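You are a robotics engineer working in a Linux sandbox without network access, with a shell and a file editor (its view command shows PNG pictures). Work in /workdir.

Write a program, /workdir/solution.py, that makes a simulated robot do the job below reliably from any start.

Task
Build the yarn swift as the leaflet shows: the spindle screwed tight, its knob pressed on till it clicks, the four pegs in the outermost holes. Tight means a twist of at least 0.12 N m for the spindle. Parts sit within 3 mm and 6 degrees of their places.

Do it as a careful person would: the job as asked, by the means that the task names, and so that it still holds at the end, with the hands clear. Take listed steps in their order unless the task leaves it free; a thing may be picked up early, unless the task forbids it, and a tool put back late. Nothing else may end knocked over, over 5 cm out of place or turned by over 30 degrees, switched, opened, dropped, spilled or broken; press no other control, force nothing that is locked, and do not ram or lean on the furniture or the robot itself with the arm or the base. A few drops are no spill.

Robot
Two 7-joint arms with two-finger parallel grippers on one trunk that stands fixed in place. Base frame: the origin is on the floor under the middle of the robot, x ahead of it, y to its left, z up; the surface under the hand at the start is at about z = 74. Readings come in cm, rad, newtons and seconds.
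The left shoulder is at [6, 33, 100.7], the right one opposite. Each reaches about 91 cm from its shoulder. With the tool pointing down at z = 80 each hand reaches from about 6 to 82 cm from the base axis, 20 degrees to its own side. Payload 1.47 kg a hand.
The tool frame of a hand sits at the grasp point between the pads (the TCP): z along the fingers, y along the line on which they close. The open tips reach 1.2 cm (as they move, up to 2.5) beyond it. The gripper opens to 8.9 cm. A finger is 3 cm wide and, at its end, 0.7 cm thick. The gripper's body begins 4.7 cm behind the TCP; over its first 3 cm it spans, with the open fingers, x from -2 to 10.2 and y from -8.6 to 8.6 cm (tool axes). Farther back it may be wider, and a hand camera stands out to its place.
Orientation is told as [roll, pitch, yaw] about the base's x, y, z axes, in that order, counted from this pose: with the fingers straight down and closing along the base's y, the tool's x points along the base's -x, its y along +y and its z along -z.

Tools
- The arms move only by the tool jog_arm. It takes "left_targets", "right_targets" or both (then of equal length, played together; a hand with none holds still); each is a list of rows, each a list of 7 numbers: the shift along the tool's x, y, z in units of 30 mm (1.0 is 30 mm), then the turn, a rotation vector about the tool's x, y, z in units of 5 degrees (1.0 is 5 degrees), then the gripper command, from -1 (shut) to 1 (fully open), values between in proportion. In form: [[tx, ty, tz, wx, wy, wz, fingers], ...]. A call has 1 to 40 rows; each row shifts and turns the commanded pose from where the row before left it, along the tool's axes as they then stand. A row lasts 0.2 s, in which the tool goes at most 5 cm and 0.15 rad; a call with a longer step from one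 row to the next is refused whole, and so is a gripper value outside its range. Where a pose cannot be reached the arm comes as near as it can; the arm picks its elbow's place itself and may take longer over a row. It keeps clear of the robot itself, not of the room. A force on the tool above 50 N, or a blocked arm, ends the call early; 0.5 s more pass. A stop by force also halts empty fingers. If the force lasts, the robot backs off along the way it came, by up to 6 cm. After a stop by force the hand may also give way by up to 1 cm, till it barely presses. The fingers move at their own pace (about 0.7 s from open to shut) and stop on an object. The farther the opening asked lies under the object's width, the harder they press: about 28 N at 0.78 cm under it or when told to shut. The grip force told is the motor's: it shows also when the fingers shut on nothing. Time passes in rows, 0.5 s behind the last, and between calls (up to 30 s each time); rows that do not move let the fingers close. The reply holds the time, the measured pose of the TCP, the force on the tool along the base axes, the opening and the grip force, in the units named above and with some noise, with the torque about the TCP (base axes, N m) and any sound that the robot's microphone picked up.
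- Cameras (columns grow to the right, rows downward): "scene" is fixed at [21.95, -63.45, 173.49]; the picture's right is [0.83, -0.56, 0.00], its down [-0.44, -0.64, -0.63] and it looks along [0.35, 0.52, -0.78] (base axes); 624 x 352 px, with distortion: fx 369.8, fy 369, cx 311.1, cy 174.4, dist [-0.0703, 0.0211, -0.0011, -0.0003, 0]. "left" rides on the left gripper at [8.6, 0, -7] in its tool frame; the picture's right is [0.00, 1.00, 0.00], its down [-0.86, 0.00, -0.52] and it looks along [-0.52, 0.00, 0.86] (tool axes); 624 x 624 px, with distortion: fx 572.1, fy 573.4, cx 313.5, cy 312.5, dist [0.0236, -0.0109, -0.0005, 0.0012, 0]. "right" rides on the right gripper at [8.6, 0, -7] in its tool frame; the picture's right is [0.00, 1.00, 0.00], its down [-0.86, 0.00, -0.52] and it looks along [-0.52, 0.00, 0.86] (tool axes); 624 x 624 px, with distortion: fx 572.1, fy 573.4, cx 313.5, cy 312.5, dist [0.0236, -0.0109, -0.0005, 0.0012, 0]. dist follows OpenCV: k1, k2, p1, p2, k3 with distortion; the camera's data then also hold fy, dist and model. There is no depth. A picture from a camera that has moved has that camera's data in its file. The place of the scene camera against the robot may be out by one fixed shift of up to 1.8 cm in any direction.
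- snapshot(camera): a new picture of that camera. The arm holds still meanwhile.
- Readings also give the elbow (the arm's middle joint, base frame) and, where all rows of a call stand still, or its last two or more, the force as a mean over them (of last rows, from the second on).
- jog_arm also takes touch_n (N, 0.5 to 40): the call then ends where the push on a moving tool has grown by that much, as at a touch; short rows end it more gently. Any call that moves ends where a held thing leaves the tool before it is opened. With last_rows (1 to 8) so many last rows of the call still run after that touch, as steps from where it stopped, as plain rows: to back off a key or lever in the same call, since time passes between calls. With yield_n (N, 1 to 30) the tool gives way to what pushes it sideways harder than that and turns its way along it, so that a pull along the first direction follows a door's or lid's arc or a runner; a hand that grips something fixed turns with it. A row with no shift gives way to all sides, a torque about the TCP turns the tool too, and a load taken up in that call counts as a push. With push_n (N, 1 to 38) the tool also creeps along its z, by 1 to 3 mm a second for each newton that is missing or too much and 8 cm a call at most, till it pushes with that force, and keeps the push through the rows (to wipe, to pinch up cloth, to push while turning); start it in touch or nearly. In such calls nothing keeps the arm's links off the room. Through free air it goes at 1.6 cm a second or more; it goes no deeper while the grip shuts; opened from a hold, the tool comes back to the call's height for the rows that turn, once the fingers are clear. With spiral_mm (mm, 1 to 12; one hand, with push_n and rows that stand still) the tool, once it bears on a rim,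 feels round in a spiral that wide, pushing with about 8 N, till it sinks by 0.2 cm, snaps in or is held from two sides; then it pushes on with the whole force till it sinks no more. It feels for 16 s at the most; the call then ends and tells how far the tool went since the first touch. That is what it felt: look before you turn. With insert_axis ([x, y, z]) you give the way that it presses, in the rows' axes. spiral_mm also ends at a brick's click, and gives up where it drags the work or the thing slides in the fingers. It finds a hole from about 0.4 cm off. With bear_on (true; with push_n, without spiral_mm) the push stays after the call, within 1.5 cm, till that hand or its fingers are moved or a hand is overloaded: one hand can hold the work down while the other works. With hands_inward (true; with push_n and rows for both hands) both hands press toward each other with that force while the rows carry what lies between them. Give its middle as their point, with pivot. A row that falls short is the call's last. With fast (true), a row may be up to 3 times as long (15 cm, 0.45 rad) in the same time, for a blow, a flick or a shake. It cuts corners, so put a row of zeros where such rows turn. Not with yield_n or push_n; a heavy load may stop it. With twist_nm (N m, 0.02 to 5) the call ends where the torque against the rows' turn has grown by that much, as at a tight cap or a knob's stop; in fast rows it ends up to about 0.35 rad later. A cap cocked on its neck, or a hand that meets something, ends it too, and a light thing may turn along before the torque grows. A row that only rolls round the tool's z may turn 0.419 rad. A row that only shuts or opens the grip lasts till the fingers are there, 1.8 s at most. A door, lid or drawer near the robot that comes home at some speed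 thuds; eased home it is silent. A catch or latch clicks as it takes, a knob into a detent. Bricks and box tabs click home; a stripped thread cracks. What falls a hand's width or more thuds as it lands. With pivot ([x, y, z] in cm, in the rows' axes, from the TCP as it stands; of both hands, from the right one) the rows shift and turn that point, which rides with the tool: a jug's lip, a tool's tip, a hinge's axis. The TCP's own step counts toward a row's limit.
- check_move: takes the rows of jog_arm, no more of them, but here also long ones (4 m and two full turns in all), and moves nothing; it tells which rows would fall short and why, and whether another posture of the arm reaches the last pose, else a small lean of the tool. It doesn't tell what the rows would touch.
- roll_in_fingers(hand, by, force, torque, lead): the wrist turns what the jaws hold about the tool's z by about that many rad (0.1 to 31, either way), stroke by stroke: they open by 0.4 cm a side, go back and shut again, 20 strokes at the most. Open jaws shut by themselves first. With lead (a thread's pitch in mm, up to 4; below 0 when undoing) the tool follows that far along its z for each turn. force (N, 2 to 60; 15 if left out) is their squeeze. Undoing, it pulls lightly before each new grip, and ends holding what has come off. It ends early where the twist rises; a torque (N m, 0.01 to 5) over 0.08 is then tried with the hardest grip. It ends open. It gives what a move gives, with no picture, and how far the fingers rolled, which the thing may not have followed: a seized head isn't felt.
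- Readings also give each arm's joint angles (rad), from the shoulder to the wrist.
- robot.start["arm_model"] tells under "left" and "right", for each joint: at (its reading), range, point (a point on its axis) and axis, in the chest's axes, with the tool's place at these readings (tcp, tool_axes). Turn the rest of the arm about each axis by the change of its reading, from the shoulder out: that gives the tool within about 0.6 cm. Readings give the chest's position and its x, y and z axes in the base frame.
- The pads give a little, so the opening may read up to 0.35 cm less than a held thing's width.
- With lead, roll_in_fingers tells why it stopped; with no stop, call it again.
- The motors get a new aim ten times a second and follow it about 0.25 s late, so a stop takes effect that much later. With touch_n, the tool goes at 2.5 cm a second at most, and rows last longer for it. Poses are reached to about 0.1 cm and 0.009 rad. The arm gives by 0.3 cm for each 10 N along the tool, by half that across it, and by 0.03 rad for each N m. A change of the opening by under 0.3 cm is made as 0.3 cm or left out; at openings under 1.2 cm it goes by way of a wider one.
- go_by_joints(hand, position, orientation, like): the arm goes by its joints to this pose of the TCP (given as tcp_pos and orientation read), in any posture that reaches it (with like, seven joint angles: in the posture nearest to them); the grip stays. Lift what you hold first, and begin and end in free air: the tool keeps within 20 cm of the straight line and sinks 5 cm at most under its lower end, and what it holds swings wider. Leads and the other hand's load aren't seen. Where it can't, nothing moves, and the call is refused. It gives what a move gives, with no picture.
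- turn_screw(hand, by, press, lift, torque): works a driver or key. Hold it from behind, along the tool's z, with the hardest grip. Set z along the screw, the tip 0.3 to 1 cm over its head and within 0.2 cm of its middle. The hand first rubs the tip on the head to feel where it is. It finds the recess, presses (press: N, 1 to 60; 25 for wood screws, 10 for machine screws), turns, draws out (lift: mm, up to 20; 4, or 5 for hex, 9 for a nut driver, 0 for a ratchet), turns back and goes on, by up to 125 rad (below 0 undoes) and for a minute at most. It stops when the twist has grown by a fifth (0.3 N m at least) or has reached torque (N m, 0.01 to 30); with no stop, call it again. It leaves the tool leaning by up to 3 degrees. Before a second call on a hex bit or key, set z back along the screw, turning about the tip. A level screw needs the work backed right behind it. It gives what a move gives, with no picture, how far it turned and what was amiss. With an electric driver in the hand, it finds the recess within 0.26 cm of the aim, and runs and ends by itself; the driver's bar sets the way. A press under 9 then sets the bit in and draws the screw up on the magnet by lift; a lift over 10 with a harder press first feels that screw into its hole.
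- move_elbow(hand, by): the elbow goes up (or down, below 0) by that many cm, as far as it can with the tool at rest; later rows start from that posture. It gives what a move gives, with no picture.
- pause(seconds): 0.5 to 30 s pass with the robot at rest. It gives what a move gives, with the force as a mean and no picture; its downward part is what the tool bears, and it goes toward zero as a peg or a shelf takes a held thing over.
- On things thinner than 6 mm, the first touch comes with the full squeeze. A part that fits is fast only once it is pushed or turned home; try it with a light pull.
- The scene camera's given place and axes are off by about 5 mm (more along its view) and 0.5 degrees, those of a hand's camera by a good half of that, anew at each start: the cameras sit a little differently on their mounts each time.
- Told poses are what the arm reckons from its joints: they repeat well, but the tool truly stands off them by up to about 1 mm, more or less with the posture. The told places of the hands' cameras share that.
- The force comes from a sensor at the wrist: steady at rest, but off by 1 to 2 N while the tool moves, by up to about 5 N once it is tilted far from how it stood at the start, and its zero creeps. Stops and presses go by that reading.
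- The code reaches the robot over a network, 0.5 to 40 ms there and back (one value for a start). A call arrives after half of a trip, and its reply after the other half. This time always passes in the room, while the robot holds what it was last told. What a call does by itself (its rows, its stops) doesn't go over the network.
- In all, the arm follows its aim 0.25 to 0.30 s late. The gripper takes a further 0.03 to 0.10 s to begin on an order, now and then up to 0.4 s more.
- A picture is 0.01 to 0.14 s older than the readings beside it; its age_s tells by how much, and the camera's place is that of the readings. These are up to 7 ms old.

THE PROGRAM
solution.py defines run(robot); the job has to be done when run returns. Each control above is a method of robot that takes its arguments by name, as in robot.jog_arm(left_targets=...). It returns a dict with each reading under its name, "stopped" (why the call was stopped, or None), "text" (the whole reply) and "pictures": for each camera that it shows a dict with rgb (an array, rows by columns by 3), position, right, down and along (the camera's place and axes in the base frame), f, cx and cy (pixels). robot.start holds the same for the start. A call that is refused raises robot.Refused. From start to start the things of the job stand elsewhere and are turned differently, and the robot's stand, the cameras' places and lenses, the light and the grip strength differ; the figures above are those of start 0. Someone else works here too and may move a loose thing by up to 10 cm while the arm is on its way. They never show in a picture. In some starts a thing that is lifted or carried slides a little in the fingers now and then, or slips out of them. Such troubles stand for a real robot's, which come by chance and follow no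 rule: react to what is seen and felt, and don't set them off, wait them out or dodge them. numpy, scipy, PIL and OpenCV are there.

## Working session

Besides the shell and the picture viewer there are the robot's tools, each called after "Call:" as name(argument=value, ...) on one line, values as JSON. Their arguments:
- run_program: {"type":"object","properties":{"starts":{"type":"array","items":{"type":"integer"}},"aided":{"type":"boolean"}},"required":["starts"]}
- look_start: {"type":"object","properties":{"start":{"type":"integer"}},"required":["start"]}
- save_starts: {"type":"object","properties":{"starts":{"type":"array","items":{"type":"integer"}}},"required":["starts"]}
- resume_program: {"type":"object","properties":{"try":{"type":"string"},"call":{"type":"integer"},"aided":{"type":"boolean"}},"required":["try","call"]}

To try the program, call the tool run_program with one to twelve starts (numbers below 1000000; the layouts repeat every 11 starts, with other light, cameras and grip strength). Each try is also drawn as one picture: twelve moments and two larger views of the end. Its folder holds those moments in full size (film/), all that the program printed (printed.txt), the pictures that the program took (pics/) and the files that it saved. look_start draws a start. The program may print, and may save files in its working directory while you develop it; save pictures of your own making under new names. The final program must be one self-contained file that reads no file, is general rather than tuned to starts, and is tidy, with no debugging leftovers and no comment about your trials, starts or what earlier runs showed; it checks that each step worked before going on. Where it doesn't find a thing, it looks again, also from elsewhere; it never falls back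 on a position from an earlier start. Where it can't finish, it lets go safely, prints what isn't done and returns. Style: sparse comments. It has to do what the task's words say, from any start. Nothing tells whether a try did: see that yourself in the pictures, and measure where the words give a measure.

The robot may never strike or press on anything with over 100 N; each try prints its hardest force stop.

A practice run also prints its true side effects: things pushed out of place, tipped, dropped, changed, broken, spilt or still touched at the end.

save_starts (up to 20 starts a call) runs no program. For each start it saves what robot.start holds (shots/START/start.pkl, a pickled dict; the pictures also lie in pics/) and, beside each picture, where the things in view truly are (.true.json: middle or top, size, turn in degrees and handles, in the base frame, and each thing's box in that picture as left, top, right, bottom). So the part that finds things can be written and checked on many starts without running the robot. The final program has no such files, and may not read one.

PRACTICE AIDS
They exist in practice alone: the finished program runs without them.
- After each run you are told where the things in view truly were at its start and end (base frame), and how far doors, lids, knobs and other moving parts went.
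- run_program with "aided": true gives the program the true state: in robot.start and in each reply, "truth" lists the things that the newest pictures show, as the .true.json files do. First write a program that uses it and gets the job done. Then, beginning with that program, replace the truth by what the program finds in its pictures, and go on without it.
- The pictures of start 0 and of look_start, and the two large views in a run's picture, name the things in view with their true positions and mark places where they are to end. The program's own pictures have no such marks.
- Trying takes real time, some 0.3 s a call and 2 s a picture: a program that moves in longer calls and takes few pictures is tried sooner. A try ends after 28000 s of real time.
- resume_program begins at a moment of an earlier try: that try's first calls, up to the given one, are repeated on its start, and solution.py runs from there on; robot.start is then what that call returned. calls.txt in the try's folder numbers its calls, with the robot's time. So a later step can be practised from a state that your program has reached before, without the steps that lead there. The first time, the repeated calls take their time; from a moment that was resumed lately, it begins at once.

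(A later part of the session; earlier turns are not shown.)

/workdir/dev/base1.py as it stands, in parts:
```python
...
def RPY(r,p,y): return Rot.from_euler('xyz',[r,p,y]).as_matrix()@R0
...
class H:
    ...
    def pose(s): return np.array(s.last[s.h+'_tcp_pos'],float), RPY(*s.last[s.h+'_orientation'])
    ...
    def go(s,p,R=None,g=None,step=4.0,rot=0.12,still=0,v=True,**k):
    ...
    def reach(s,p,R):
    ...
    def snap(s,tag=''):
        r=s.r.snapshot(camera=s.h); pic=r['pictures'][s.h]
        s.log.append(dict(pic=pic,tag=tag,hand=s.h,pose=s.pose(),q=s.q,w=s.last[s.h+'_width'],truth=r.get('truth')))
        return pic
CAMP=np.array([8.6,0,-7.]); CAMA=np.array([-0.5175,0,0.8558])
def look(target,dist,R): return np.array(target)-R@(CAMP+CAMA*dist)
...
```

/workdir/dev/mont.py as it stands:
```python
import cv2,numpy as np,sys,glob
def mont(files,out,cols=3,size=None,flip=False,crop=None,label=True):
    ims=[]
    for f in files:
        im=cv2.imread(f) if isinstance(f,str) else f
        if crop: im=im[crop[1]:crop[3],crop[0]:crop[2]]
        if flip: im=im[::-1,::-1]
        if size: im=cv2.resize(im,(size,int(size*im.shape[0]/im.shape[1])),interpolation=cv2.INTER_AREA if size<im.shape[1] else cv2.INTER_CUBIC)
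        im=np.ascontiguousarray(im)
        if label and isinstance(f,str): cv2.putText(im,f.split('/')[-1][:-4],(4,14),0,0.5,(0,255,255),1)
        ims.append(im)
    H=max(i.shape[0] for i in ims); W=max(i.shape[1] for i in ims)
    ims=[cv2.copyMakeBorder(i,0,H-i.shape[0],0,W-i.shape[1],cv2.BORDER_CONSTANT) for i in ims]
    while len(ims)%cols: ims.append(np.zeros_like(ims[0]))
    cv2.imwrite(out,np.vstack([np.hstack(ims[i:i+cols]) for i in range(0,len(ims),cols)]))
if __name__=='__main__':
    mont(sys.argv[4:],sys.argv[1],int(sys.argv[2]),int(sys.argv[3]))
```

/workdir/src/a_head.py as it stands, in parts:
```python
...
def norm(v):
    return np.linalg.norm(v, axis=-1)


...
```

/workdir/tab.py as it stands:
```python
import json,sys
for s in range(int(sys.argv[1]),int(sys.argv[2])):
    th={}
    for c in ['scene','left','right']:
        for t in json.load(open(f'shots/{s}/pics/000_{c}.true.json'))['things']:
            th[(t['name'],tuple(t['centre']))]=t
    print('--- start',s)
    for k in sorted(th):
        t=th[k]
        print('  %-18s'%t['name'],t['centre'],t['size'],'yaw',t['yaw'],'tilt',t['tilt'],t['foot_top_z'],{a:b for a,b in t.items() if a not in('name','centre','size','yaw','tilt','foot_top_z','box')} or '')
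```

View /workdir/start0/pics/000_scene.png

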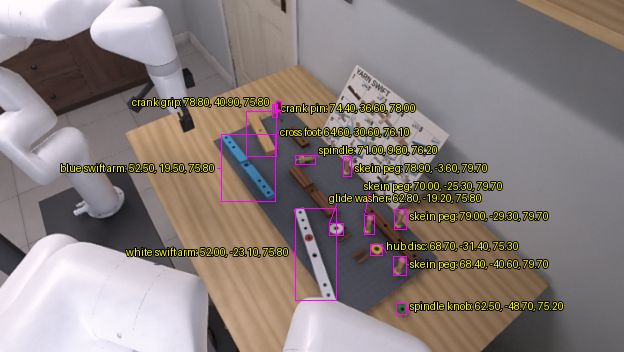

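```bash
cd /workdir && python3 tab.py 0 11 | cut -c1-130; ls v pics runs/005_start1/pics | head -150
```

```text
--- start 0
  blue swift arm     [52.5, 19.5, 75.8] [34.0, 3.0, 1.8] yaw -90.0 tilt 0 [74.9, 76.7] 
  crank grip         [78.8, 40.9, 75.8] [2.1, 2.0, 3.6] yaw 77.0 tilt 0 [74.0, 77.6] 
  crank pin          [74.4, 36.6, 78.0] [1.8, 1.8, 6.2] yaw 73.0 tilt 0 [74.9, 81.1] 
  cross foot         [64.6, 30.6, 76.1] [23.0, 3.6, 2.4] yaw 80.0 tilt 0 [74.9, 77.3] 
  glide washer       [62.8, -19.2, 75.8] [4.2, 4.0, 0.8] yaw -37.0 tilt 15 [74.7, 76.9] 
  hub disc           [68.7, -31.4, 75.3] [3.4, 3.2, 0.8] yaw 74.0 tilt 0 [74.9, 75.7] 
  skein peg          [68.4, -40.6, 79.7] [2.4, 2.4, 9.6] yaw -117.0 tilt 0 [74.9, 84.5] 
  skein peg          [70.0, -25.3, 79.7] [2.4, 2.4, 9.6] yaw 75.0 tilt 0 [74.9, 84.5] 
  skein peg          [78.9, -3.6, 79.7] [2.4, 2.4, 9.6] yaw -43.0 tilt 0 [74.9, 84.5] 
  skein peg          [79.0, -29.3, 79.7] [2.4, 2.4, 9.6] yaw 5.0 tilt 0 [74.9, 84.5] 
  spindle            [71.0, 9.8, 76.2] [3.0, 3.0, 7.7] yaw -13.0 tilt 103 [73.8, 78.5] 
  spindle knob       [62.5, -48.7, 75.2] [2.8, 2.7, 2.3] yaw 168.0 tilt 143 [73.4, 76.9] 
  white swift arm    [52.0, -23.1, 75.8] [34.0, 3.0, 1.8] yaw 72.0 tilt 0 [74.9, 76.7] 
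--- start 1
  blue swift arm     [52.5, 19.5, 75.8] [34.0, 3.0, 1.8] yaw -90.0 tilt 0 [74.9, 76.7] 
  crank grip         [67.2, 28.8, 76.7] [2.1, 2.0, 3.6] yaw 107.0 tilt 0 [74.9, 78.5] 
  crank pin          [70.7, 33.8, 78.0] [1.8, 1.8, 6.2] yaw -105.0 tilt 0 [74.9, 81.1] 
  cross foot         [62.5, 25.0, 76.1] [23.0, 3.6, 2.4] yaw -90.0 tilt 0 [74.9, 77.3] 
  glide washer       [75.1, -9.1, 75.3] [4.2, 4.0, 0.8] yaw -67.0 tilt 0 [74.9, 75.7] 
  hub disc           [69.8, -34.3, 75.3] [3.4, 3.2, 0.8] yaw -147.0 tilt 0 [74.9, 75.7] 
  skein peg          [64.0, -25.3, 76.1] [2.4, 2.4, 9.6] yaw -1.0 tilt 89 [74.3, 77.9] 
  skein peg          [68.0, -26.3, 79.7] [2.4, 2.4, 9.6] yaw -89.0 tilt 0 [74.9, 84.5] 
  skein peg          [68.9, -42.8, 79.7] [2.4, 2.4, 9.6] yaw -48.0 tilt 0 [74.9, 84.5] 
  skein peg          [70.6, -21.2, 79.7] [2.4, 2.4, 9.6] yaw 99.0 tilt 0 [74.9, 84.5] 
  spindle            [71.4, 6.6, 76.1] [3.0, 3.0, 7.7] yaw -176.0 tilt 103 [73.5, 78.8] 
  spindle knob       [81.1, -36.8, 76.1] [2.8, 2.7, 2.3] yaw -1.0 tilt 0 [74.9, 77.2] 
  swift foot         [65.0, -3.0, 76.1] [23.0, 3.6, 2.4] yaw -90.0 tilt 0 [74.9, 77.3] 
  swift work board   [65.0, -3.0, 75.4] [82.0, 34.0, 2.9] yaw -90.0 tilt 0 [74.0, 76.9] 
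  white swift arm    [52.5, -25.5, 75.8] [34.0, 3.0, 1.8] yaw -90.0 tilt 0 [74.9, 76.7] 
--- start 2
  blue swift arm     [52.5, 19.5, 75.8] [34.0, 3.0, 1.8] yaw -90.0 tilt 0 [74.9, 76.7] 
  crank grip         [81.2, 25.6, 76.7] [2.1, 2.0, 3.6] yaw 38.0 tilt 0 [74.9, 78.5] 
  crank pin          [70.4, 29.2, 78.0] [1.8, 1.8, 6.2] yaw -114.0 tilt 0 [74.9, 81.1] 
  cross foot         [62.3, 31.7, 76.1] [23.0, 3.6, 2.4] yaw 101.0 tilt 0 [74.9, 77.3] 
  glide washer       [74.4, -11.0, 75.3] [4.2, 4.0, 0.8] yaw -132.0 tilt 0 [74.9, 75.7] 
  hub disc           [65.4, -41.7, 75.3] [3.4, 3.2, 0.8] yaw -39.0 tilt 0 [74.9, 75.7] 
  skein peg          [64.4, -36.2, 79.7] [2.4, 2.4, 9.6] yaw -141.0 tilt 0 [74.9, 84.5] 
  skein peg          [65.4, 11.6, 79.7] [2.4, 2.4, 9.6] yaw -93.0 tilt 0 [74.9, 84.5] 
  skein peg          [80.7, -44.8, 78.8] [2.4, 2.4, 9.6] yaw -120.0 tilt 0 [74.0, 83.6] 
  skein peg          [87.5, -33.4, 75.1] [2.4, 2.4, 9.6] yaw 115.0 tilt 93 [73.3, 76.9] 
  spindle            [73.8, 11.8, 76.1] [3.0, 3.0, 7.7] yaw -106.0 tilt 103 [73.5, 78.8] 
  spindle knob       [68.4, -26.3, 76.1] [2.8, 2.7, 2.3] yaw -174.0 tilt 0 [74.9, 77.2] 
  swift foot         [65.0, -3.0, 76.1] [23.0, 3.6, 2.4] yaw -90.0 tilt 0 [74.9, 77.3] 
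  swift work board   [65.0, -3.0, 75.4] [82.0, 34.0, 2.9] yaw -90.0 tilt 0 [74.0, 76.9] 
  white swift arm    [56.5, -43.9, 75.7] [34.0, 3.0, 1.8] yaw 85.0 tilt 3 [74.0, 77.4] 
--- start 3
  blue swift arm     [52.5, 29.5, 75.8] [34.0, 3.0, 1.8] yaw -90.0 tilt 0 [74.9, 76.7] 
  crank grip         [75.2, 38.0, 76.7] [2.1, 2.0, 3.6] yaw 2.0 tilt 0 [74.9, 78.5] 
  crank pin          [67.4, 47.6, 78.0] [1.8, 1.8, 6.2] yaw 19.0 tilt 0 [74.9, 81.1] 
  cross foot         [62.5, 35.0, 76.1] [23.0, 3.6, 2.4] yaw -90.0 tilt 0 [74.9, 77.3] 
  glide washer       [66.9, -13.9, 75.7] [4.2, 4.0, 0.8] yaw 107.0 tilt 12 [74.7, 76.6] 
  hub disc           [81.1, -20.9, 75.3] [3.4, 3.2, 0.8] yaw 108.0 tilt 0 [74.9, 75.7] 
  skein peg          [68.0, -30.0, 76.0] [2.4, 2.4, 9.6] yaw -89.0 tilt 92 [74.4, 77.6] 
  skein peg          [70.3, -23.8, 79.7] [2.4, 2.4, 9.6] yaw 68.0 tilt 0 [74.9, 84.5] 
  skein peg          [79.3, -29.1, 79.7] [2.4, 2.4, 9.6] yaw -177.0 tilt 0 [74.9, 84.5] 
  skein peg          [80.3, -8.7, 79.7] [2.4, 2.4, 9.6] yaw -96.0 tilt 0 [74.9, 84.5] 
  spindle            [76.7, 4.3, 76.1] [3.0, 3.0, 7.7] yaw 47.0 tilt 103 [73.5, 78.8] 
  spindle knob       [68.6, -36.7, 75.2] [2.8, 2.7, 2.3] yaw 128.0 tilt 122 [73.1, 77.3] 
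  swift foot         [65.0, 7.0, 76.1] [23.0, 3.6, 2.4] yaw -90.0 tilt 0 [74.9, 77.3] 
  white swift arm    [43.3, -14.3, 75.6] [34.0, 3.0, 1.8] yaw 34.0 tilt 3 [74.0, 77.2] 
--- start 4
  blue swift arm     [52.5, 24.5, 75.8] [34.0, 3.0, 1.8] yaw -90.0 tilt 0 [74.9, 76.7] 
  crank grip         [78.8, 27.5, 76.7] [2.1, 2.0, 3.6] yaw -41.0 tilt 0 [74.9, 78.5] 
  crank pin          [68.0, 28.5, 78.0] [1.8, 1.8, 6.2] yaw 124.0 tilt 0 [74.9, 81.1] 
  cross foot         [62.5, 30.0, 76.1] [23.0, 3.6, 2.4] yaw -90.0 tilt 0 [74.9, 77.3] 
  glide washer       [69.9, -18.3, 75.3] [4.2, 4.0, 0.8] yaw -22.0 tilt 0 [74.9, 75.7] 
  hub disc           [81.2, -31.9, 75.3] [3.4, 3.2, 0.8] yaw 7.0 tilt 0 [74.9, 75.7] 
  skein peg          [64.5, -24.1, 80.3] [2.4, 2.4, 9.6] yaw 148.0 tilt 0 [75.5, 85.1] 
  skein peg          [70.6, -9.6, 79.7] [2.4, 2.4, 9.6] yaw -134.0 tilt 0 [74.9, 84.5] 
  skein peg          [75.6, -39.5, 78.8] [2.4, 2.4, 9.6] yaw 20.0 tilt 0 [74.0, 83.6] 
  skein peg          [82.6, -25.9, 78.8] [2.4, 2.4, 9.6] yaw -44.0 tilt 0 [74.0, 83.6] 
  spindle            [77.5, -0.1, 76.2] [3.0, 3.0, 7.7] yaw 144.0 tilt 103 [73.8, 78.5] 
  spindle knob       [68.7, -28.5, 76.1] [2.8, 2.7, 2.3] yaw -86.0 tilt 0 [74.9, 77.2] 
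  swift foot         [65.0, 2.0, 76.1] [23.0, 3.6, 2.4] yaw -90.0 tilt 0 [74.9, 77.3] 
  swift work board   [65.0, 2.0, 75.4] [82.0, 34.0, 2.9] yaw -90.0 tilt 0 [74.0, 76.9] 
  white swift arm    [43.2, -21.9, 75.4] [34.0, 3.0, 1.8] yaw 71.0 tilt 4 [74.0, 76.9] 
--- start 5
  blue swift arm     [52.5, 34.5, 75.8] [34.0, 3.0, 1.8] yaw -90.0 tilt 0 [74.9, 76.7] 
  crank grip         [68.6, 49.8, 76.7] [2.1, 2.0, 3.6] yaw -146.0 tilt 0 [74.9, 78.5] 
  crank pin          [81.0, 52.0, 78.0] [1.8, 1.8, 6.2] yaw -172.0 tilt 0 [74.9, 81.1] 
  cross foot         [62.5, 40.0, 76.1] [23.0, 3.6, 2.4] yaw -90.0 tilt 0 [74.9, 77.3] 
  glide washer       [71.0, 7.9, 75.3] [4.2, 4.0, 0.8] yaw -9.0 tilt 0 [74.9, 75.7] 
  hub disc           [65.4, -12.6, 75.6] [3.4, 3.2, 0.8] yaw -35.0 tilt 13 [74.7, 76.5] 
  skein peg          [60.6, -28.7, 79.7] [2.4, 2.4, 9.6] yaw 124.0 tilt 0 [74.9, 84.5] 
  skein peg          [77.5, -34.2, 75.1] [2.4, 2.4, 9.6] yaw 11.0 tilt 93 [73.3, 76.9] 
  skein peg          [78.0, 19.6, 79.7] [2.4, 2.4, 9.6] yaw 52.0 tilt 0 [74.9, 84.5] 
  skein peg          [79.9, -19.4, 79.7] [2.4, 2.4, 9.6] yaw 180.0 tilt 0 [74.9, 84.5] 
  spindle            [71.7, 20.1, 76.1] [3.0, 3.0, 7.7] yaw -21.0 tilt 103 [73.5, 78.8] 
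  spindle knob       [70.2, -22.6, 76.1] [2.8, 2.7, 2.3] yaw -60.0 tilt 0 [74.9, 77.2] 
  swift foot         [65.0, 12.0, 76.1] [23.0, 3.6, 2.4] yaw -90.0 tilt 0 [74.9, 77.3] 
  swift work board   [65.0, 12.0, 75.4] [82.0, 34.0, 2.9] yaw -90.0 tilt 0 [74.0, 76.9] 
  white swift arm    [49.2, -12.8, 75.8] [34.0, 3.0, 1.8] yaw -114.0 tilt 0 [74.9, 76.7] 
--- start 6
  blue swift arm     [52.5, 19.5, 75.8] [34.0, 3.0, 1.8] yaw -90.0 tilt 0 [74.9, 76.7] 
  crank grip         [66.7, 27.7, 76.7] [2.1, 2.0, 3.6] yaw -175.0 tilt 0 [74.9, 78.5] 
  crank pin          [73.0, 40.3, 77.1] [1.8, 1.8, 6.2] yaw -8.0 tilt 0 [74.0, 80.2] 
  cross foot         [62.5, 25.0, 76.1] [23.0, 3.6, 2.4] yaw -90.0 tilt 0 [74.9, 77.3] 
  glide washer       [72.6, 4.0, 75.3] [4.2, 4.0, 0.8] yaw 91.0 tilt 0 [74.9, 75.7] 
  hub disc           [70.6, -28.0, 75.3] [3.4, 3.2, 0.8] yaw -9.0 tilt 0 [74.9, 75.7] 
  skein peg          [64.8, -23.3, 76.2] [2.4, 2.4, 9.6] yaw -13.0 tilt 87 [74.5, 78.0] 
  skein peg          [74.3, -3.1, 79.7] [2.4, 2.4, 9.6] yaw 101.0 tilt 0 [74.9, 84.5] 
  skein peg          [81.6, -27.3, 79.7] [2.4, 2.4, 9.6] yaw 1.0 tilt 0 [74.9, 84.5] 
  skein peg          [82.6, -43.4, 78.8] [2.4, 2.4, 9.6] yaw -15.0 tilt 0 [74.0, 83.6] 
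  spindle            [72.6, -9.5, 76.1] [3.0, 3.0, 7.7] yaw -64.0 tilt 103 [73.5, 78.8] 
  spindle knob       [66.9, -42.2, 76.1] [2.8, 2.7, 2.3] yaw 17.0 tilt 0 [74.9, 77.2] 
  swift foot         [65.0, -3.0, 76.1] [23.0, 3.6, 2.4] yaw -90.0 tilt 0 [74.9, 77.3] 
  swift work board   [65.0, -3.0, 75.4] [82.0, 34.0, 2.9] yaw -90.0 tilt 0 [74.0, 76.9] 
  white swift arm    [57.2, -42.4, 75.8] [34.0, 3.0, 1.8] yaw -95.0 tilt 0 [74.9, 76.7] 
--- start 7
  blue swift arm     [52.5, 34.5, 75.8] [34.0, 3.0, 1.8] yaw -90.0 tilt 0 [74.9, 76.7] 
  crank grip         [72.1, 37.3, 76.7] [2.1, 2.0, 3.6] yaw -74.0 tilt 0 [74.9, 78.5] 
  crank pin          [67.4, 36.0, 78.0] [1.8, 1.8, 6.2] yaw 155.0 tilt 0 [74.9, 81.1] 
  cross foot         [66.7, 53.1, 76.0] [23.0, 3.6, 2.4] yaw -138.0 tilt 4 [74.0, 77.9] 
  glide washer       [61.6, -4.1, 75.8] [4.2, 4.0, 0.8] yaw 147.0 tilt 13 [74.7, 76.8] 
  hub disc           [81.9, -25.3, 75.3] [3.4, 3.2, 0.8] yaw 146.0 tilt 0 [74.9, 75.7] 
  skein peg          [60.9, -19.1, 79.7] [2.4, 2.4, 9.6] yaw 11.0 tilt 0 [74.9, 84.5] 
  skein peg          [71.4, -16.3, 79.7] [2.4, 2.4, 9.6] yaw -10.0 tilt 0 [74.9, 84.5] 
  skein peg          [73.6, -2.2, 79.7] [2.4, 2.4, 9.6] yaw -179.0 tilt 0 [74.9, 84.5] 
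  skein peg          [81.4, -18.1, 79.7] [2.4, 2.4, 9.6] yaw 100.0 tilt 0 [74.9, 84.5] 
  spindle            [69.8, 29.4, 76.2] [3.0, 3.0, 7.7] yaw -97.0 tilt 103 [73.8, 78.5] 
  spindle knob       [63.8, -27.6, 76.1] [2.8, 2.7, 2.3] yaw -7.0 tilt 0 [74.9, 77.2] 
  swift foot         [65.0, 12.0, 76.1] [23.0, 3.6, 2.4] yaw -90.0 tilt 0 [74.9, 77.3] 
  swift leaflet      [93.3, 17.7, 87.3] [42.0, 19.3, 26.5] yaw -90.0 tilt 0 [74.0, 100.5] 
  swift work board   [65.0, 12.0, 75.4] [82.0, 34.0, 2.9] yaw -90.0 tilt 0 [74.0, 76.9] 
  white swift arm    [52.5, -10.5, 75.8] [34.0, 3.0, 1.8] yaw -90.0 tilt 0 [74.9, 76.7] 
--- start 8
  blue swift arm     [52.5, 34.5, 75.8] [34.0, 3.0, 1.8] yaw -90.0 tilt 0 [74.9, 76.7] 
  crank grip         [70.4, 44.0, 76.7] [2.1, 2.0, 3.6] yaw -47.0 tilt 0 [74.9, 78.5] 
  crank pin          [69.7, 52.3, 78.0] [1.8, 1.8, 6.2] yaw 108.0 tilt 0 [74.9, 81.1] 
  cross foot         [62.5, 40.0, 76.1] [23.0, 3.6, 2.4] yaw -90.0 tilt 0 [74.9, 77.3] 
  glide washer       [72.3, 6.4, 75.3] [4.2, 4.0, 0.8] yaw -111.0 tilt 0 [74.9, 75.7] 
  hub disc           [80.7, -25.0, 75.3] [3.4, 3.2, 0.8] yaw 133.0 tilt 0 [74.9, 75.7] 
  skein peg          [69.1, -1.7, 77.0] [2.4, 2.4, 9.6] yaw -10.0 tilt 72 [74.3, 79.8] 
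  skein peg          [70.6, -14.9, 79.7] [2.4, 2.4, 9.6] yaw -85.0 tilt 0 [74.9, 84.5] 
  skein peg          [71.2, -23.0, 79.7] [2.4, 2.4, 9.6] yaw 120.0 tilt 0 [74.9, 84.5] 
  skein peg          [83.0, -18.3, 78.8] [2.4, 2.4, 9.6] yaw -52.0 tilt 0 [74.0, 83.6] 
  spindle            [71.7, 29.1, 76.1] [3.0, 3.0, 7.7] yaw -133.0 tilt 103 [73.5, 78.8] 
  spindle knob       [79.2, -12.1, 76.1] [2.8, 2.7, 2.3] yaw 137.0 tilt 0 [74.9, 77.2] 
  swift foot         [65.0, 12.0, 76.1] [23.0, 3.6, 2.4] yaw -90.0 tilt 0 [74.9, 77.3] 
  swift work board   [65.0, 12.0, 75.4] [82.0, 34.0, 2.9] yaw -90.0 tilt 0 [74.0, 76.9] 
  white swift arm    [48.4, -12.2, 75.8] [34.0, 3.0, 1.8] yaw 94.0 tilt 0 [74.9, 76.7] 
--- start 9
  blue swift arm     [52.5, 19.5, 75.8] [34.0, 3.0, 1.8] yaw -90.0 tilt 0 [74.9, 76.7] 
  crank grip         [68.7, 27.0, 76.7] [2.1, 2.0, 3.6] yaw 67.0 tilt 0 [74.9, 78.5] 
  crank pin          [77.3, 35.4, 78.0] [1.8, 1.8, 6.2] yaw 174.0 tilt 0 [74.9, 81.1] 
  cross foot         [62.5, 25.0, 76.1] [23.0, 3.6, 2.4] yaw -90.0 tilt 0 [74.9, 77.3] 
  glide washer       [69.0, -20.5, 75.3] [4.2, 4.0, 0.8] yaw 114.0 tilt 0 [74.9, 75.7] 
  hub disc           [82.3, -30.6, 75.2] [3.4, 3.2, 0.8] yaw -140.0 tilt 31 [73.6, 76.7] 
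  skein peg          [62.0, -34.1, 79.7] [2.4, 2.4, 9.6] yaw -82.0 tilt 0 [74.9, 84.5] 
  skein peg          [70.7, -40.6, 79.7] [2.4, 2.4, 9.6] yaw -159.0 tilt 0 [74.9, 84.5] 
  skein peg          [75.2, 3.9, 79.7] [2.4, 2.4, 9.6] yaw 154.0 tilt 0 [74.9, 84.5] 
  skein peg          [79.2, -37.9, 79.7] [2.4, 2.4, 9.6] yaw -93.0 tilt 0 [74.9, 84.5] 
  spindle            [69.5, 12.3, 76.1] [3.0, 3.0, 7.7] yaw 106.0 tilt 103 [73.5, 78.8] 
  spindle knob       [71.3, -27.1, 76.1] [2.8, 2.7, 2.3] yaw 19.0 tilt 0 [74.9, 77.2] 
  swift foot         [65.0, -3.0, 76.1] [23.0, 3.6, 2.4] yaw -90.0 tilt 0 [74.9, 77.3] 
  swift work board   [65.0, -3.0, 75.4] [82.0, 34.0, 2.9] yaw -90.0 tilt 0 [74.0, 76.9] 
  white swift arm    [48.4, -28.5, 75.8] [34.0, 3.0, 1.8] yaw -56.0 tilt 0 [74.9, 76.7] 
--- start 10
  blue swift arm     [52.5, 29.5, 75.8] [34.0, 3.0, 1.8] yaw -90.0 tilt 0 [74.9, 76.7] 
  crank grip         [70.0, 44.6, 76.7] [2.1, 2.0, 3.6] yaw 57.0 tilt 0 [74.9, 78.5] 
  crank pin          [72.1, 36.8, 78.0] [1.8, 1.8, 6.2] yaw -159.0 tilt 0 [74.9, 81.1] 
  cross foot         [62.5, 35.0, 76.1] [23.0, 3.6, 2.4] yaw -90.0 tilt 0 [74.9, 77.3] 
  glide washer       [78.4, -2.6, 75.3] [4.2, 4.0, 0.8] yaw 71.0 tilt 0 [74.9, 75.7] 
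  hub disc           [65.4, -24.2, 75.3] [3.4, 3.2, 0.8] yaw 10.0 tilt 0 [74.9, 75.7] 
  skein peg          [64.1, -15.8, 79.7] [2.4, 2.4, 9.6] yaw -99.0 tilt 0 [74.9, 84.5] 
  skein peg          [69.8, -1.7, 79.7] [2.4, 2.4, 9.6] yaw -79.0 tilt 0 [74.9, 84.5] 
  skein peg          [70.3, -25.6, 79.7] [2.4, 2.4, 9.6] yaw -78.0 tilt 0 [74.9, 84.5] 
  skein peg          [71.7, -33.0, 79.7] [2.4, 2.4, 9.6] yaw -27.0 tilt 0 [74.9, 84.5] 
  spindle            [77.4, 22.4, 76.2] [3.0, 3.0, 7.7] yaw 140.0 tilt 103 [73.8, 78.5] 
  spindle knob       [68.2, -18.3, 76.1] [2.8, 2.7, 2.3] yaw 86.0 tilt 0 [74.9, 77.2] 
  swift foot         [65.0, 7.0, 76.1] [23.0, 3.6, 2.4] yaw -90.0 tilt 0 [74.9, 77.3] 
  swift work board   [65.0, 7.0, 75.4] [82.0, 34.0, 2.9] yaw -90.0 tilt 0 [74.0, 76.9] 
  white swift arm    [52.5, -15.5, 75.8] [34.0, 3.0, 1.8] yaw -90.0 tilt 0 [74.9, 76.7] 
pics:

runs/005_start1/pics:
000_left.json
000_left.png
000_right.json
000_right.png
000_scene.json
000_scene.png
016_left.json
016_left.png
023_left.json
023_left.png
030_left.json
030_left.png
037_left.json
037_left.png
044_left.json
044_left.png
051_left.json
051_left.png
058_left.json
058_left.png
065_left.json
065_left.png

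v:
a.png
b.png
c.png
lefts.png
scenes.png
```

```bash
cd /workdir && ls runs/00{2,3,4,5}*/ runs/00{3,4}*/pics; cat dev/showlog.py dev/zoom.py; cat dev/m8.py; python3 - <<'E'
import pickle
L=pickle.load(open('data/g1.pkl','rb'))
for i,l in enumerate(L): print(i,l['tag'],l['hand'],l['pose'][0],end=' | ')
E
```

```text
runs/002_start1/:
pics

runs/003_start0/:
calls.txt
film
film.png
pics
printed.txt
solution.py

runs/003_start0/pics:
000_left.json
000_left.png
000_right.json
000_right.png
000_scene.json
000_scene.png
002_left.json
002_left.png

runs/004_start0/:
calls.txt
film
film.png
pics
printed.txt
solution.py

runs/004_start0/pics:
000_left.json
000_left.png
000_right.json
000_right.png
000_scene.json
000_scene.png
002_left.json
002_left.png
004_left.json
004_left.png
006_left.json
006_left.png
009_left.json
009_left.png
011_left.json
011_left.png
013_left.json
013_left.png
015_left.json
015_left.png
017_left.json
017_left.png
020_left.json
020_left.png
022_left.json
022_left.png

runs/005_start1/:
calls.txt
film
film.png
pics
printed.txt
solution.py
import pickle,sys,cv2,numpy as np
sys.path.insert(0,'/workdir/dev')
from mont import mont
def show(log,idx,out,cols=3,size=None):
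    ims=[]
    for i in idx:
        im=np.ascontiguousarray(log[i]['pic']['rgb'][...,::-1]); cv2.putText(im,f"{i} {log[i]['tag']}",(4,16),0,0.6,(0,255,255),1); ims.append(im)
    mont(ims,out,cols,size)
if __name__=='__main__':
    log=pickle.load(open(sys.argv[1],'rb'))
    show(log,[int(x) for x in sys.argv[5:]],sys.argv[2],int(sys.argv[3]),int(sys.argv[4]))
import pickle,sys,cv2,numpy as np
sys.path.insert(0,'/workdir/dev')
from mont import mont
def crop(im,x,y,w,h,s,gamma=1,ticks=True):
    c=im[y:y+h,x:x+w,::-1]
    c=(255*(c/255.)**gamma).astype(np.uint8)
    c=np.ascontiguousarray(cv2.resize(c,None,fx=s,fy=s,interpolation=cv2.INTER_CUBIC))
    if ticks:
        for u in range((x//20+1)*20,x+w,20): cv2.line(c,(int((u-x+.5)*s),0),(int((u-x+.5)*s),8),(0,255,255)); cv2.putText(c,str(u),(int((u-x+.5)*s)-12,20),0,0.4,(0,255,255))
        for v in range((y//20+1)*20,y+h,20): cv2.line(c,(0,int((v-y+.5)*s)),(8,int((v-y+.5)*s)),(0,255,255)); cv2.putText(c,str(v),(10,int((v-y+.5)*s)+4),0,0.4,(0,255,255))
    return c
import pickle,sys; sys.path.insert(0,'dev')
for f in ('src/a_head.py','src/b_shapes.py','dev/vis0.py'): exec(open(f).read())
from scipy.optimize import least_squares
np.set_printoptions(precision=3,suppress=True,linewidth=170)
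a=np.arcsin(0.51716); MN=Pose([8.64,0,-7],np.array([[0,1,0],[-np.cos(a),0,-np.sin(a)],[-np.sin(a),0,np.cos(a)]]).T)
M={(1,'left'):([-0.074,-0.245,-0.068],[-0.148,0.104,0.16]),(1,'right'):([-0.006,0.099,-0.603],[-0.079,0.145,-0.266]),(12,'left'):([0.073,-0.365,-0.378],[-0.041,-0.15,0]),(12,'right'):([-0.083,0.165,-0.092],[-0.081,0.033,-0.381]),(10,'left'):([0.033,0,0.246],[0.074,-0.061,0.082]),(10,'right'):([0.018,-0.268,0.108],[0.073,0.09,-0.062])}
def reach(w): return np.sqrt(5.5**2-(w/2-0.9)**2)-2.94
def wires(d,w,side):
    a,b,top,th,ex,g0,gs=d; z=reach(w); y=w/2+g0+gs*(w-4); t=np.linspace(0,1,12)[:,None]
    L=[((-a,y,z-0.7),(-a,y,z-1.9)),((-1.1,y,z-b),(1.0,y,z-b)),((ex,y+0.35,z-top),(ex,y+th-0.1,z-top)),((ex+0.08,y+th,z-0.6),(ex+0.08,y+th,z-1.5))]
    return [(np.array(p)+t*(np.array(q)-p))*[1,side,1] for p,q in L]
V={};base={}
for (s,h),(p,r) in M.items():
    log=pickle.load(open(f'data/c{s}.pkl','rb')); c=Camera(); base[s,h]=c.mount=Pose(p,turn(np.array(r)*DEG))
    V[s,h]=[View(l['pic'],c,Pose(),l['w']) for l in log if l['tag']=='fingers' and l['hand']==h][:5]
    for v in V[s,h]: v.told=MN
keys=list(V)
def solve(x,freed,prior):
    def setm(x):
        for i,k in enumerate(keys): V[k][0].camera.mount=base[k]@Pose(x[7+6*i:10+6*i],turn(x[10+6*i:13+6*i]))
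    d0=x[:7].copy()
    for rr in (6,3,3):
        setm(x); Ms=[]
        for k in keys:
            for v in V[k]:
                for side in(-1,1):
                    for g,W in enumerate(wires(x[:7],v.width,side)):
                        uv=v.pixels(W); t=unit(uv[-1]-uv[0]); n=np.tile(t[::-1]*[1,-1],(12,1))
                        o,s=match(v,uv,n,rr); Ms.append((v,side,g,uv+n*o[:,None],n,np.clip((s-3)/6,0,1)*v.within(uv)))
        def f(x):
            setm(x)
            r=[w*np.sum(n*(v.pixels(wires(x[:7],v.width,side)[g])-goal),1) for v,side,g,goal,n,w in Ms]
            r=np.concatenate(r); r=np.sign(r)*np.sqrt(np.log1p(r*r))
            return np.r_[r,x[7:]/np.tile([.03]*3+[.001]*3,6)*prior,(x[:7]-d0)*(np.array([0,0,0,0,300,0,0]) if freed else 1e5)]
        o=least_squares(f,x,x_scale=np.r_[[.1]*7,np.tile([.1]*3+[.01]*3,6)],max_nfev=6); x=o.x
    print('dims',x[:7].round(4).tolist(),np.median(np.abs(o.fun[o.fun!=0])))
    for e in x[7:].reshape(6,6): print(e[:3],e[3:]/DEG,'at 20',e[:3]+np.cross(e[3:],[0,0,20]))
    return x
x=solve(np.r_[1.447,.213,.248,.687,1.52,0,0,np.zeros(36)],True,1)
x=solve(x,False,0.02)
0 fingers left [ 42.54  18.1  101.92] | 1 fingers left [ 42.54  18.1  101.93] | 2 fingers left [ 42.54  18.1  101.93] | 3 fingers left [ 42.54  18.1  101.92] | 4 fingers left [ 42.54  18.1  101.92] | 5 blue left [48.14 19.49 90.38] | 6 blue left [56.15 19.43 87.59] | 7 blue left [52.54 15.13 90.37] | 8 blue left [56.85 19.5  90.41] | 9 blue left [49.97 19.51 87.81] | 10 blue left [52.52 23.87 90.35] | 11 blue left [ 67.18  19.5  107.43] | 12 blue end left [48.79 31.94 84.53] | 13 cross left [58.82 25.01 87.53] | 14 cross left [66.84 25.   90.44] | 15 cross left [62.52 20.6  90.37] | 16 cross left [53.59 24.99 88.03] | 17 crank left [65.35 31.47 88.58] |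 18 crank left [73.48 31.53 91.46] | 19 crank left [69.09 24.7  90.33] | 20 crank left [69.   38.24 90.48] | 21 spindle left [68.08  8.42 82.63] | 22 spindle left [71.67  6.43 87.22] | 23 spindle left [64.72  6.49 86.28] | 24 foot left [61.79 -1.33 83.68] | 25 foot left [65.6  -3.35 88.09] | 26 foot left [56.73 -3.11 87.41] | 27 fingers right [ 32.65 -62.91 104.07] | 28 fingers right [ 32.65 -62.91 104.07] | 29 fingers right [ 32.65 -62.91 104.07] | 30 fingers right [ 32.65 -62.91 104.07] | 31 fingers right [ 32.65 -62.91 104.07] | 32 white right [ 48.09 -25.56  90.4 ] | 33 white right [ 56.14 -25.49  87.6 ] | 34 white right [ 52.48 -21.16  90.39] | 35 white right [ 56.83 -25.49  90.45] | 36 white right [ 48.74 -25.57  85.5 ] | 37 white right [ 52.45 -29.93  90.32] | 38 white right [ 67.24 -25.51 107.44] | 39 washer right [ 71.55 -10.37  81.45] | 40 washer right [66.92 -9.13 86.35] | 41 peg right [ 60.29 -25.36  88.42] | 42 peg right [ 52.68 -25.26  89.88] | 43 peg right [ 64.02 -19.42  92.92] | 44 disc right [ 66.14 -34.27  87.53] | 45 disc right [ 69.89 -28.4   92.06] | 46 knob right [ 77.45 -36.73  88.48] | 47 knob right [ 68.62 -36.73  88.91] | 48 knob right [ 74.46 -36.73  87.35] | 
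```

```bash
cd /workdir && python3 dev/mont.py v/a.png 4 400 runs/004_start0/pics/0*_left.png; python3 dev/mont.py v/b.png 4 400 runs/005_start1/pics/0[1-9]*_left.png; python3 dev/showlog.py data/g1.pkl v/c.png 4 420 11 17 18 21 24 38 39 41 42 44 46 47
```

```text
(no output)
```

View /workdir/v/a.png

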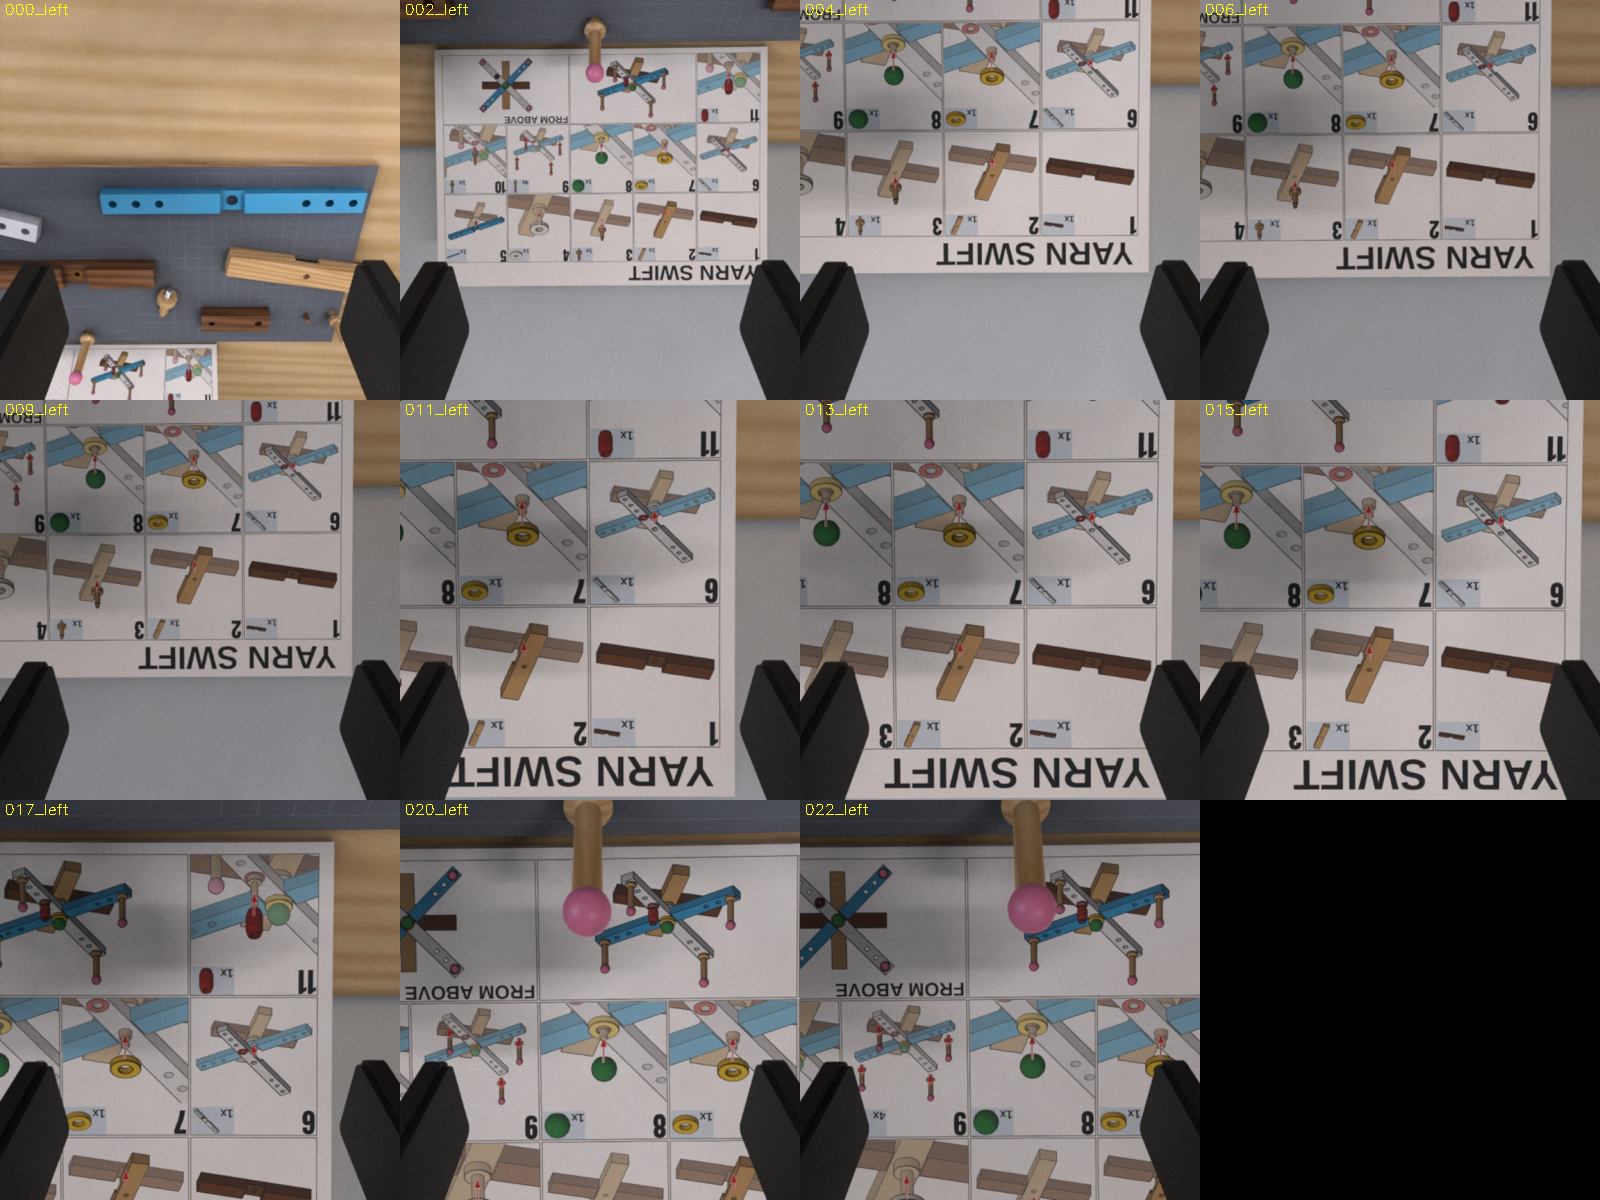

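View /workdir/v/c.png

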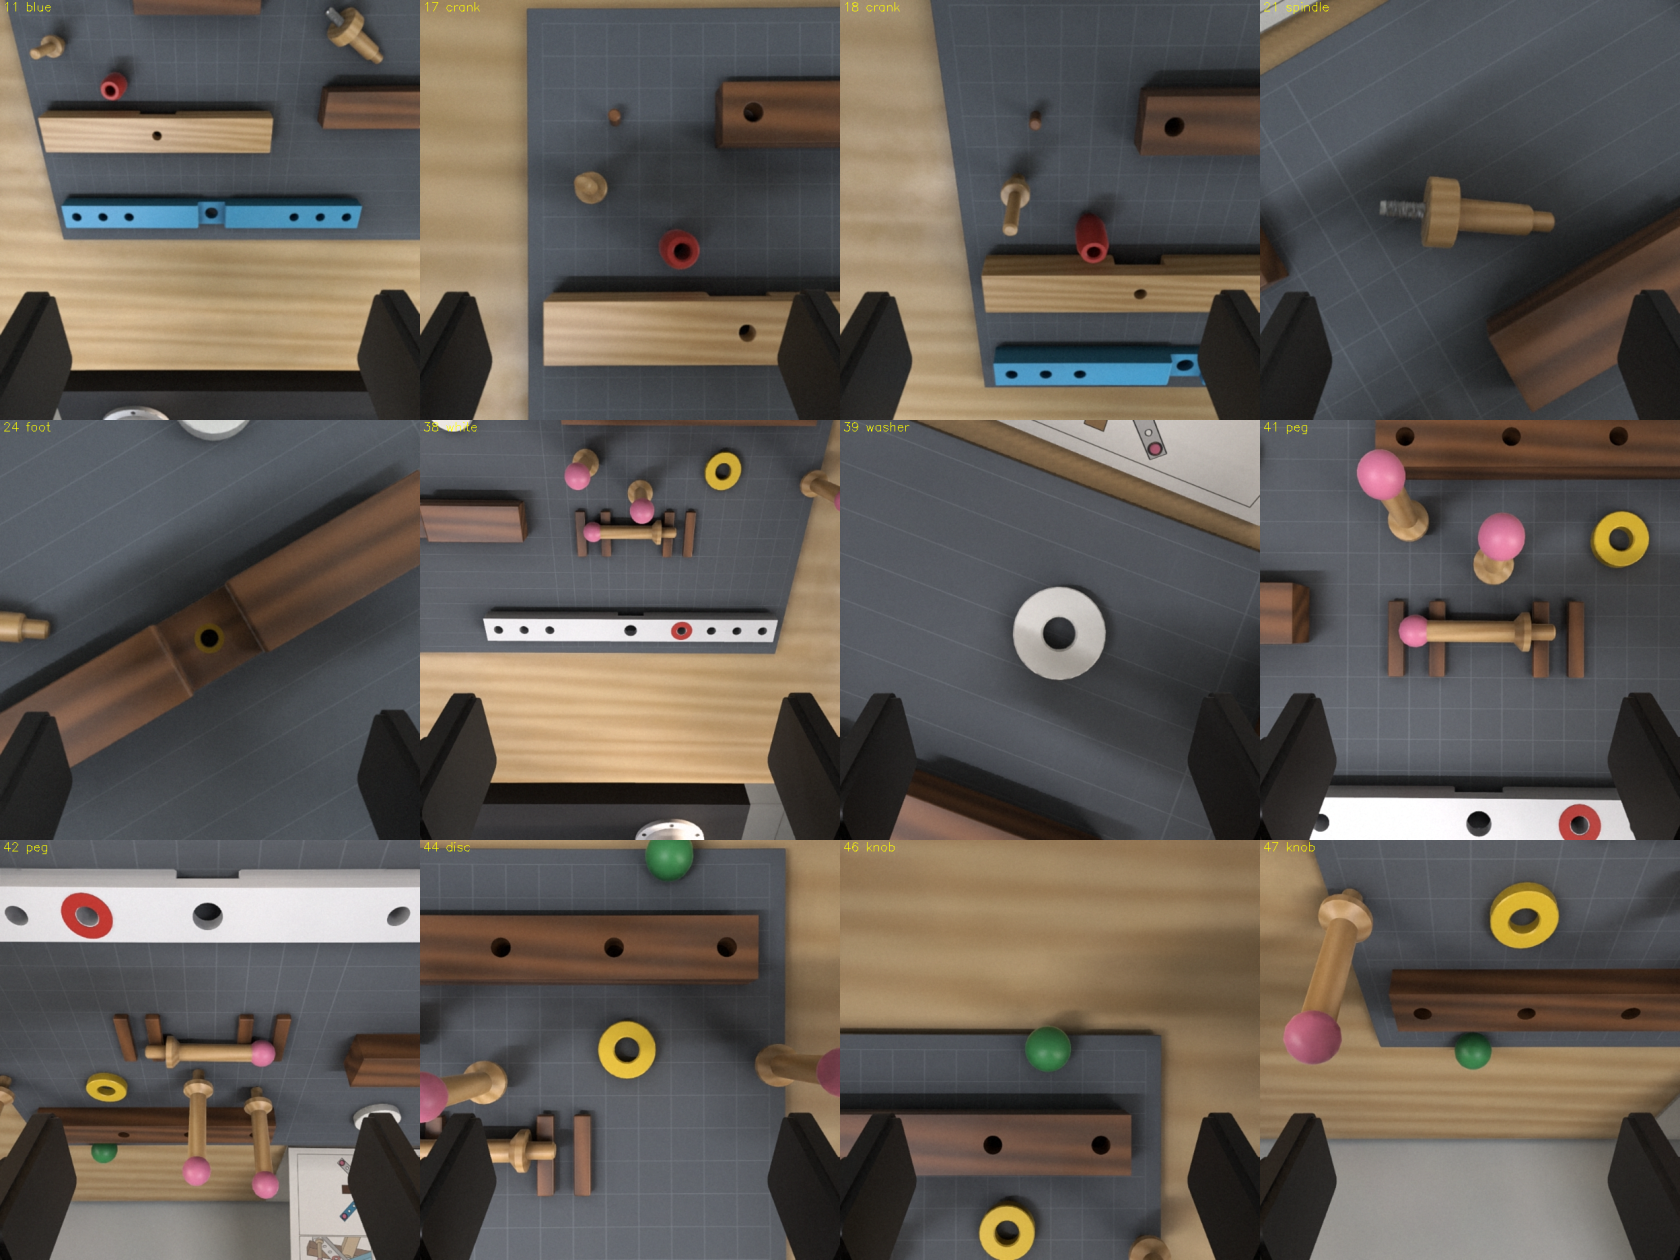

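```bash
cd /workdir && cat > dev/p1.py <<'E'
def aimcam(eye,target,down):
    al=np.array(target,float)-eye; al/=np.linalg.norm(al); r=np.cross(down,al); r/=np.linalg.norm(r); d=np.cross(al,r)
    a=np.arcsin(0.51716); M=np.array([[0,1,0],[-np.cos(a),0,-np.sin(a)],[-np.sin(a),0,np.cos(a)]]).T
    R=np.array([r,d,al]).T@M.T
    return np.array(eye)-R@CAMP,R
def run(robot):
    L,Rr=H(robot,'left'),H(robot,'right')
    for h in (L,Rr):
        g=h.go
        h.go=lambda *a,g_=g,**k: g_(*a,**{**k,'v':False})
    L.reach([48,15,98],RPY(0,0,45*D)); L.reach([48,15,98],RPY(0,0,90*D))
    Rr.reach([40,-45,108],RPY(0,0,-90*D))
    for eye,tg in (([48,-25,106],[48,15,108]),([48,-12,100],[48,15,101])):
        p,R=aimcam(np.array(eye,float),tg,np.array([0,0,1.]))
        Rr.reach(p,R)
        for yaw,gs in ((90,(1,0,-1)),(180,(1,)),(270,(1,0,-0.6)),(225,(1,)),(135,(1,))):
            for g in gs:
                L.go([48,15,98],RPY(0,0,yaw*D),g=g,still=6)
                Rr.snap(f'hand {yaw} {g}'); Rr.log[-1]['other']=(L.pose(),L.last['left_width'],L.q)
    Rr.reach([40,-45,108],RPY(0,0,-90*D)); Rr.reach([40,-45,108],RPY(0,0,-180*D))
    for h,ys in ((L,(5,25,45)),(Rr,(-50,-30,-10))):
        h.reach([45,ys[1],105],RPY(0,0,180*D))
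        for y in ys:
            for x,pitch in ((45,10),(70,25)):
                R=RPY(0,pitch*D,180*D)
                if h.reach(look([x,y,75],42,R),R):
                    h.go(h.p,g=1,still=5); h.snap('survey')
        h.reach([35,ys[1]*1.5,108],RPY(0,0,180*D))
    pickle.dump(L.log+Rr.log,open('log.pkl','wb'))
E
cat dev/base1.py dev/p1.py > solution.py
```

```text
(no output)
```

Call:
run_program(starts=[1], aided=true)

```text
start 1: the program ran to its end; ended at 140 s after 106 calls; force stops 0; side effects: none; picture: runs/008_start1/film.png
truly, at the start (base frame, cm): cross foot middle [62.5, 25.0, 76.1], turned -90.0 degrees; glide washer middle [75.1, -9.1, 75.3], turned -67.0 degrees; blue swift arm middle [52.5, 19.5, 75.8], turned -90.0 degrees; white swift arm middle [52.5, -25.5, 75.8], turned -90.0 degrees; hub disc middle [69.8, -34.3, 75.3], turned -147.0 degrees; skein peg middle [70.6, -21.2, 79.7], turned 99.0 degrees; skein peg middle [64.0, -25.3, 76.1], turned -1.0 degrees; skein peg middle [68.0, -26.3, 79.7], turned -89.0 degrees; skein peg middle [68.9, -42.8, 79.7], turned -48.0 degrees; crank pin middle [70.7, 33.8, 78.0], turned -105.0 degrees; crank grip middle [67.2, 28.8, 76.7], turned 107.0 degrees; spindle middle [71.4, 6.6, 76.1], turned -176.0 degrees; spindle knob middle [81.1, -36.8, 76.1], turned -1.0 degrees; swift foot middle [65.0, -3.0, 76.1], turned -90.0 degrees; swift work board middle [65.0, -3.0, 75.4], turned -90.0 degrees
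truly, at the end (base frame, cm): cross foot middle [62.5, 25.0, 76.1], turned -90.0 degrees; blue swift arm middle [52.5, 19.5, 75.8], turned -90.0 degrees; white swift arm middle [52.5, -25.5, 75.8], turned -90.0 degrees; hub disc middle [69.8, -34.3, 75.3], turned -147.0 degrees; skein peg middle [68.9, -42.8, 79.7], turned -48.0 degrees; crank pin middle [70.7, 33.8, 78.0], turned -105.0 degrees; crank grip middle [67.2, 28.8, 76.7], turned 107.0 degrees; spindle middle [71.4, 6.6, 76.1], turned -176.0 degrees; spindle knob middle [81.1, -36.8, 76.1], turned -1.0 degrees
joints right [ 40. -45. 108.] err [-0.01  0.02  0.01] rot [0.06 0.   0.21] None
```

```bash
cd /workdir && mv runs/008_start1/log.pkl data/h1.pkl && python3 dev/showlog.py data/h1.pkl v/a.png 4 400 0 1 2 3 4 5 6 7 8 9 10 11 && python3 dev/showlog.py data/h1.pkl v/b.png 4 400 12 13 14 15 16 17 18 19 20 21 22 23 24 25 26 27
```

```text
(no output)
```

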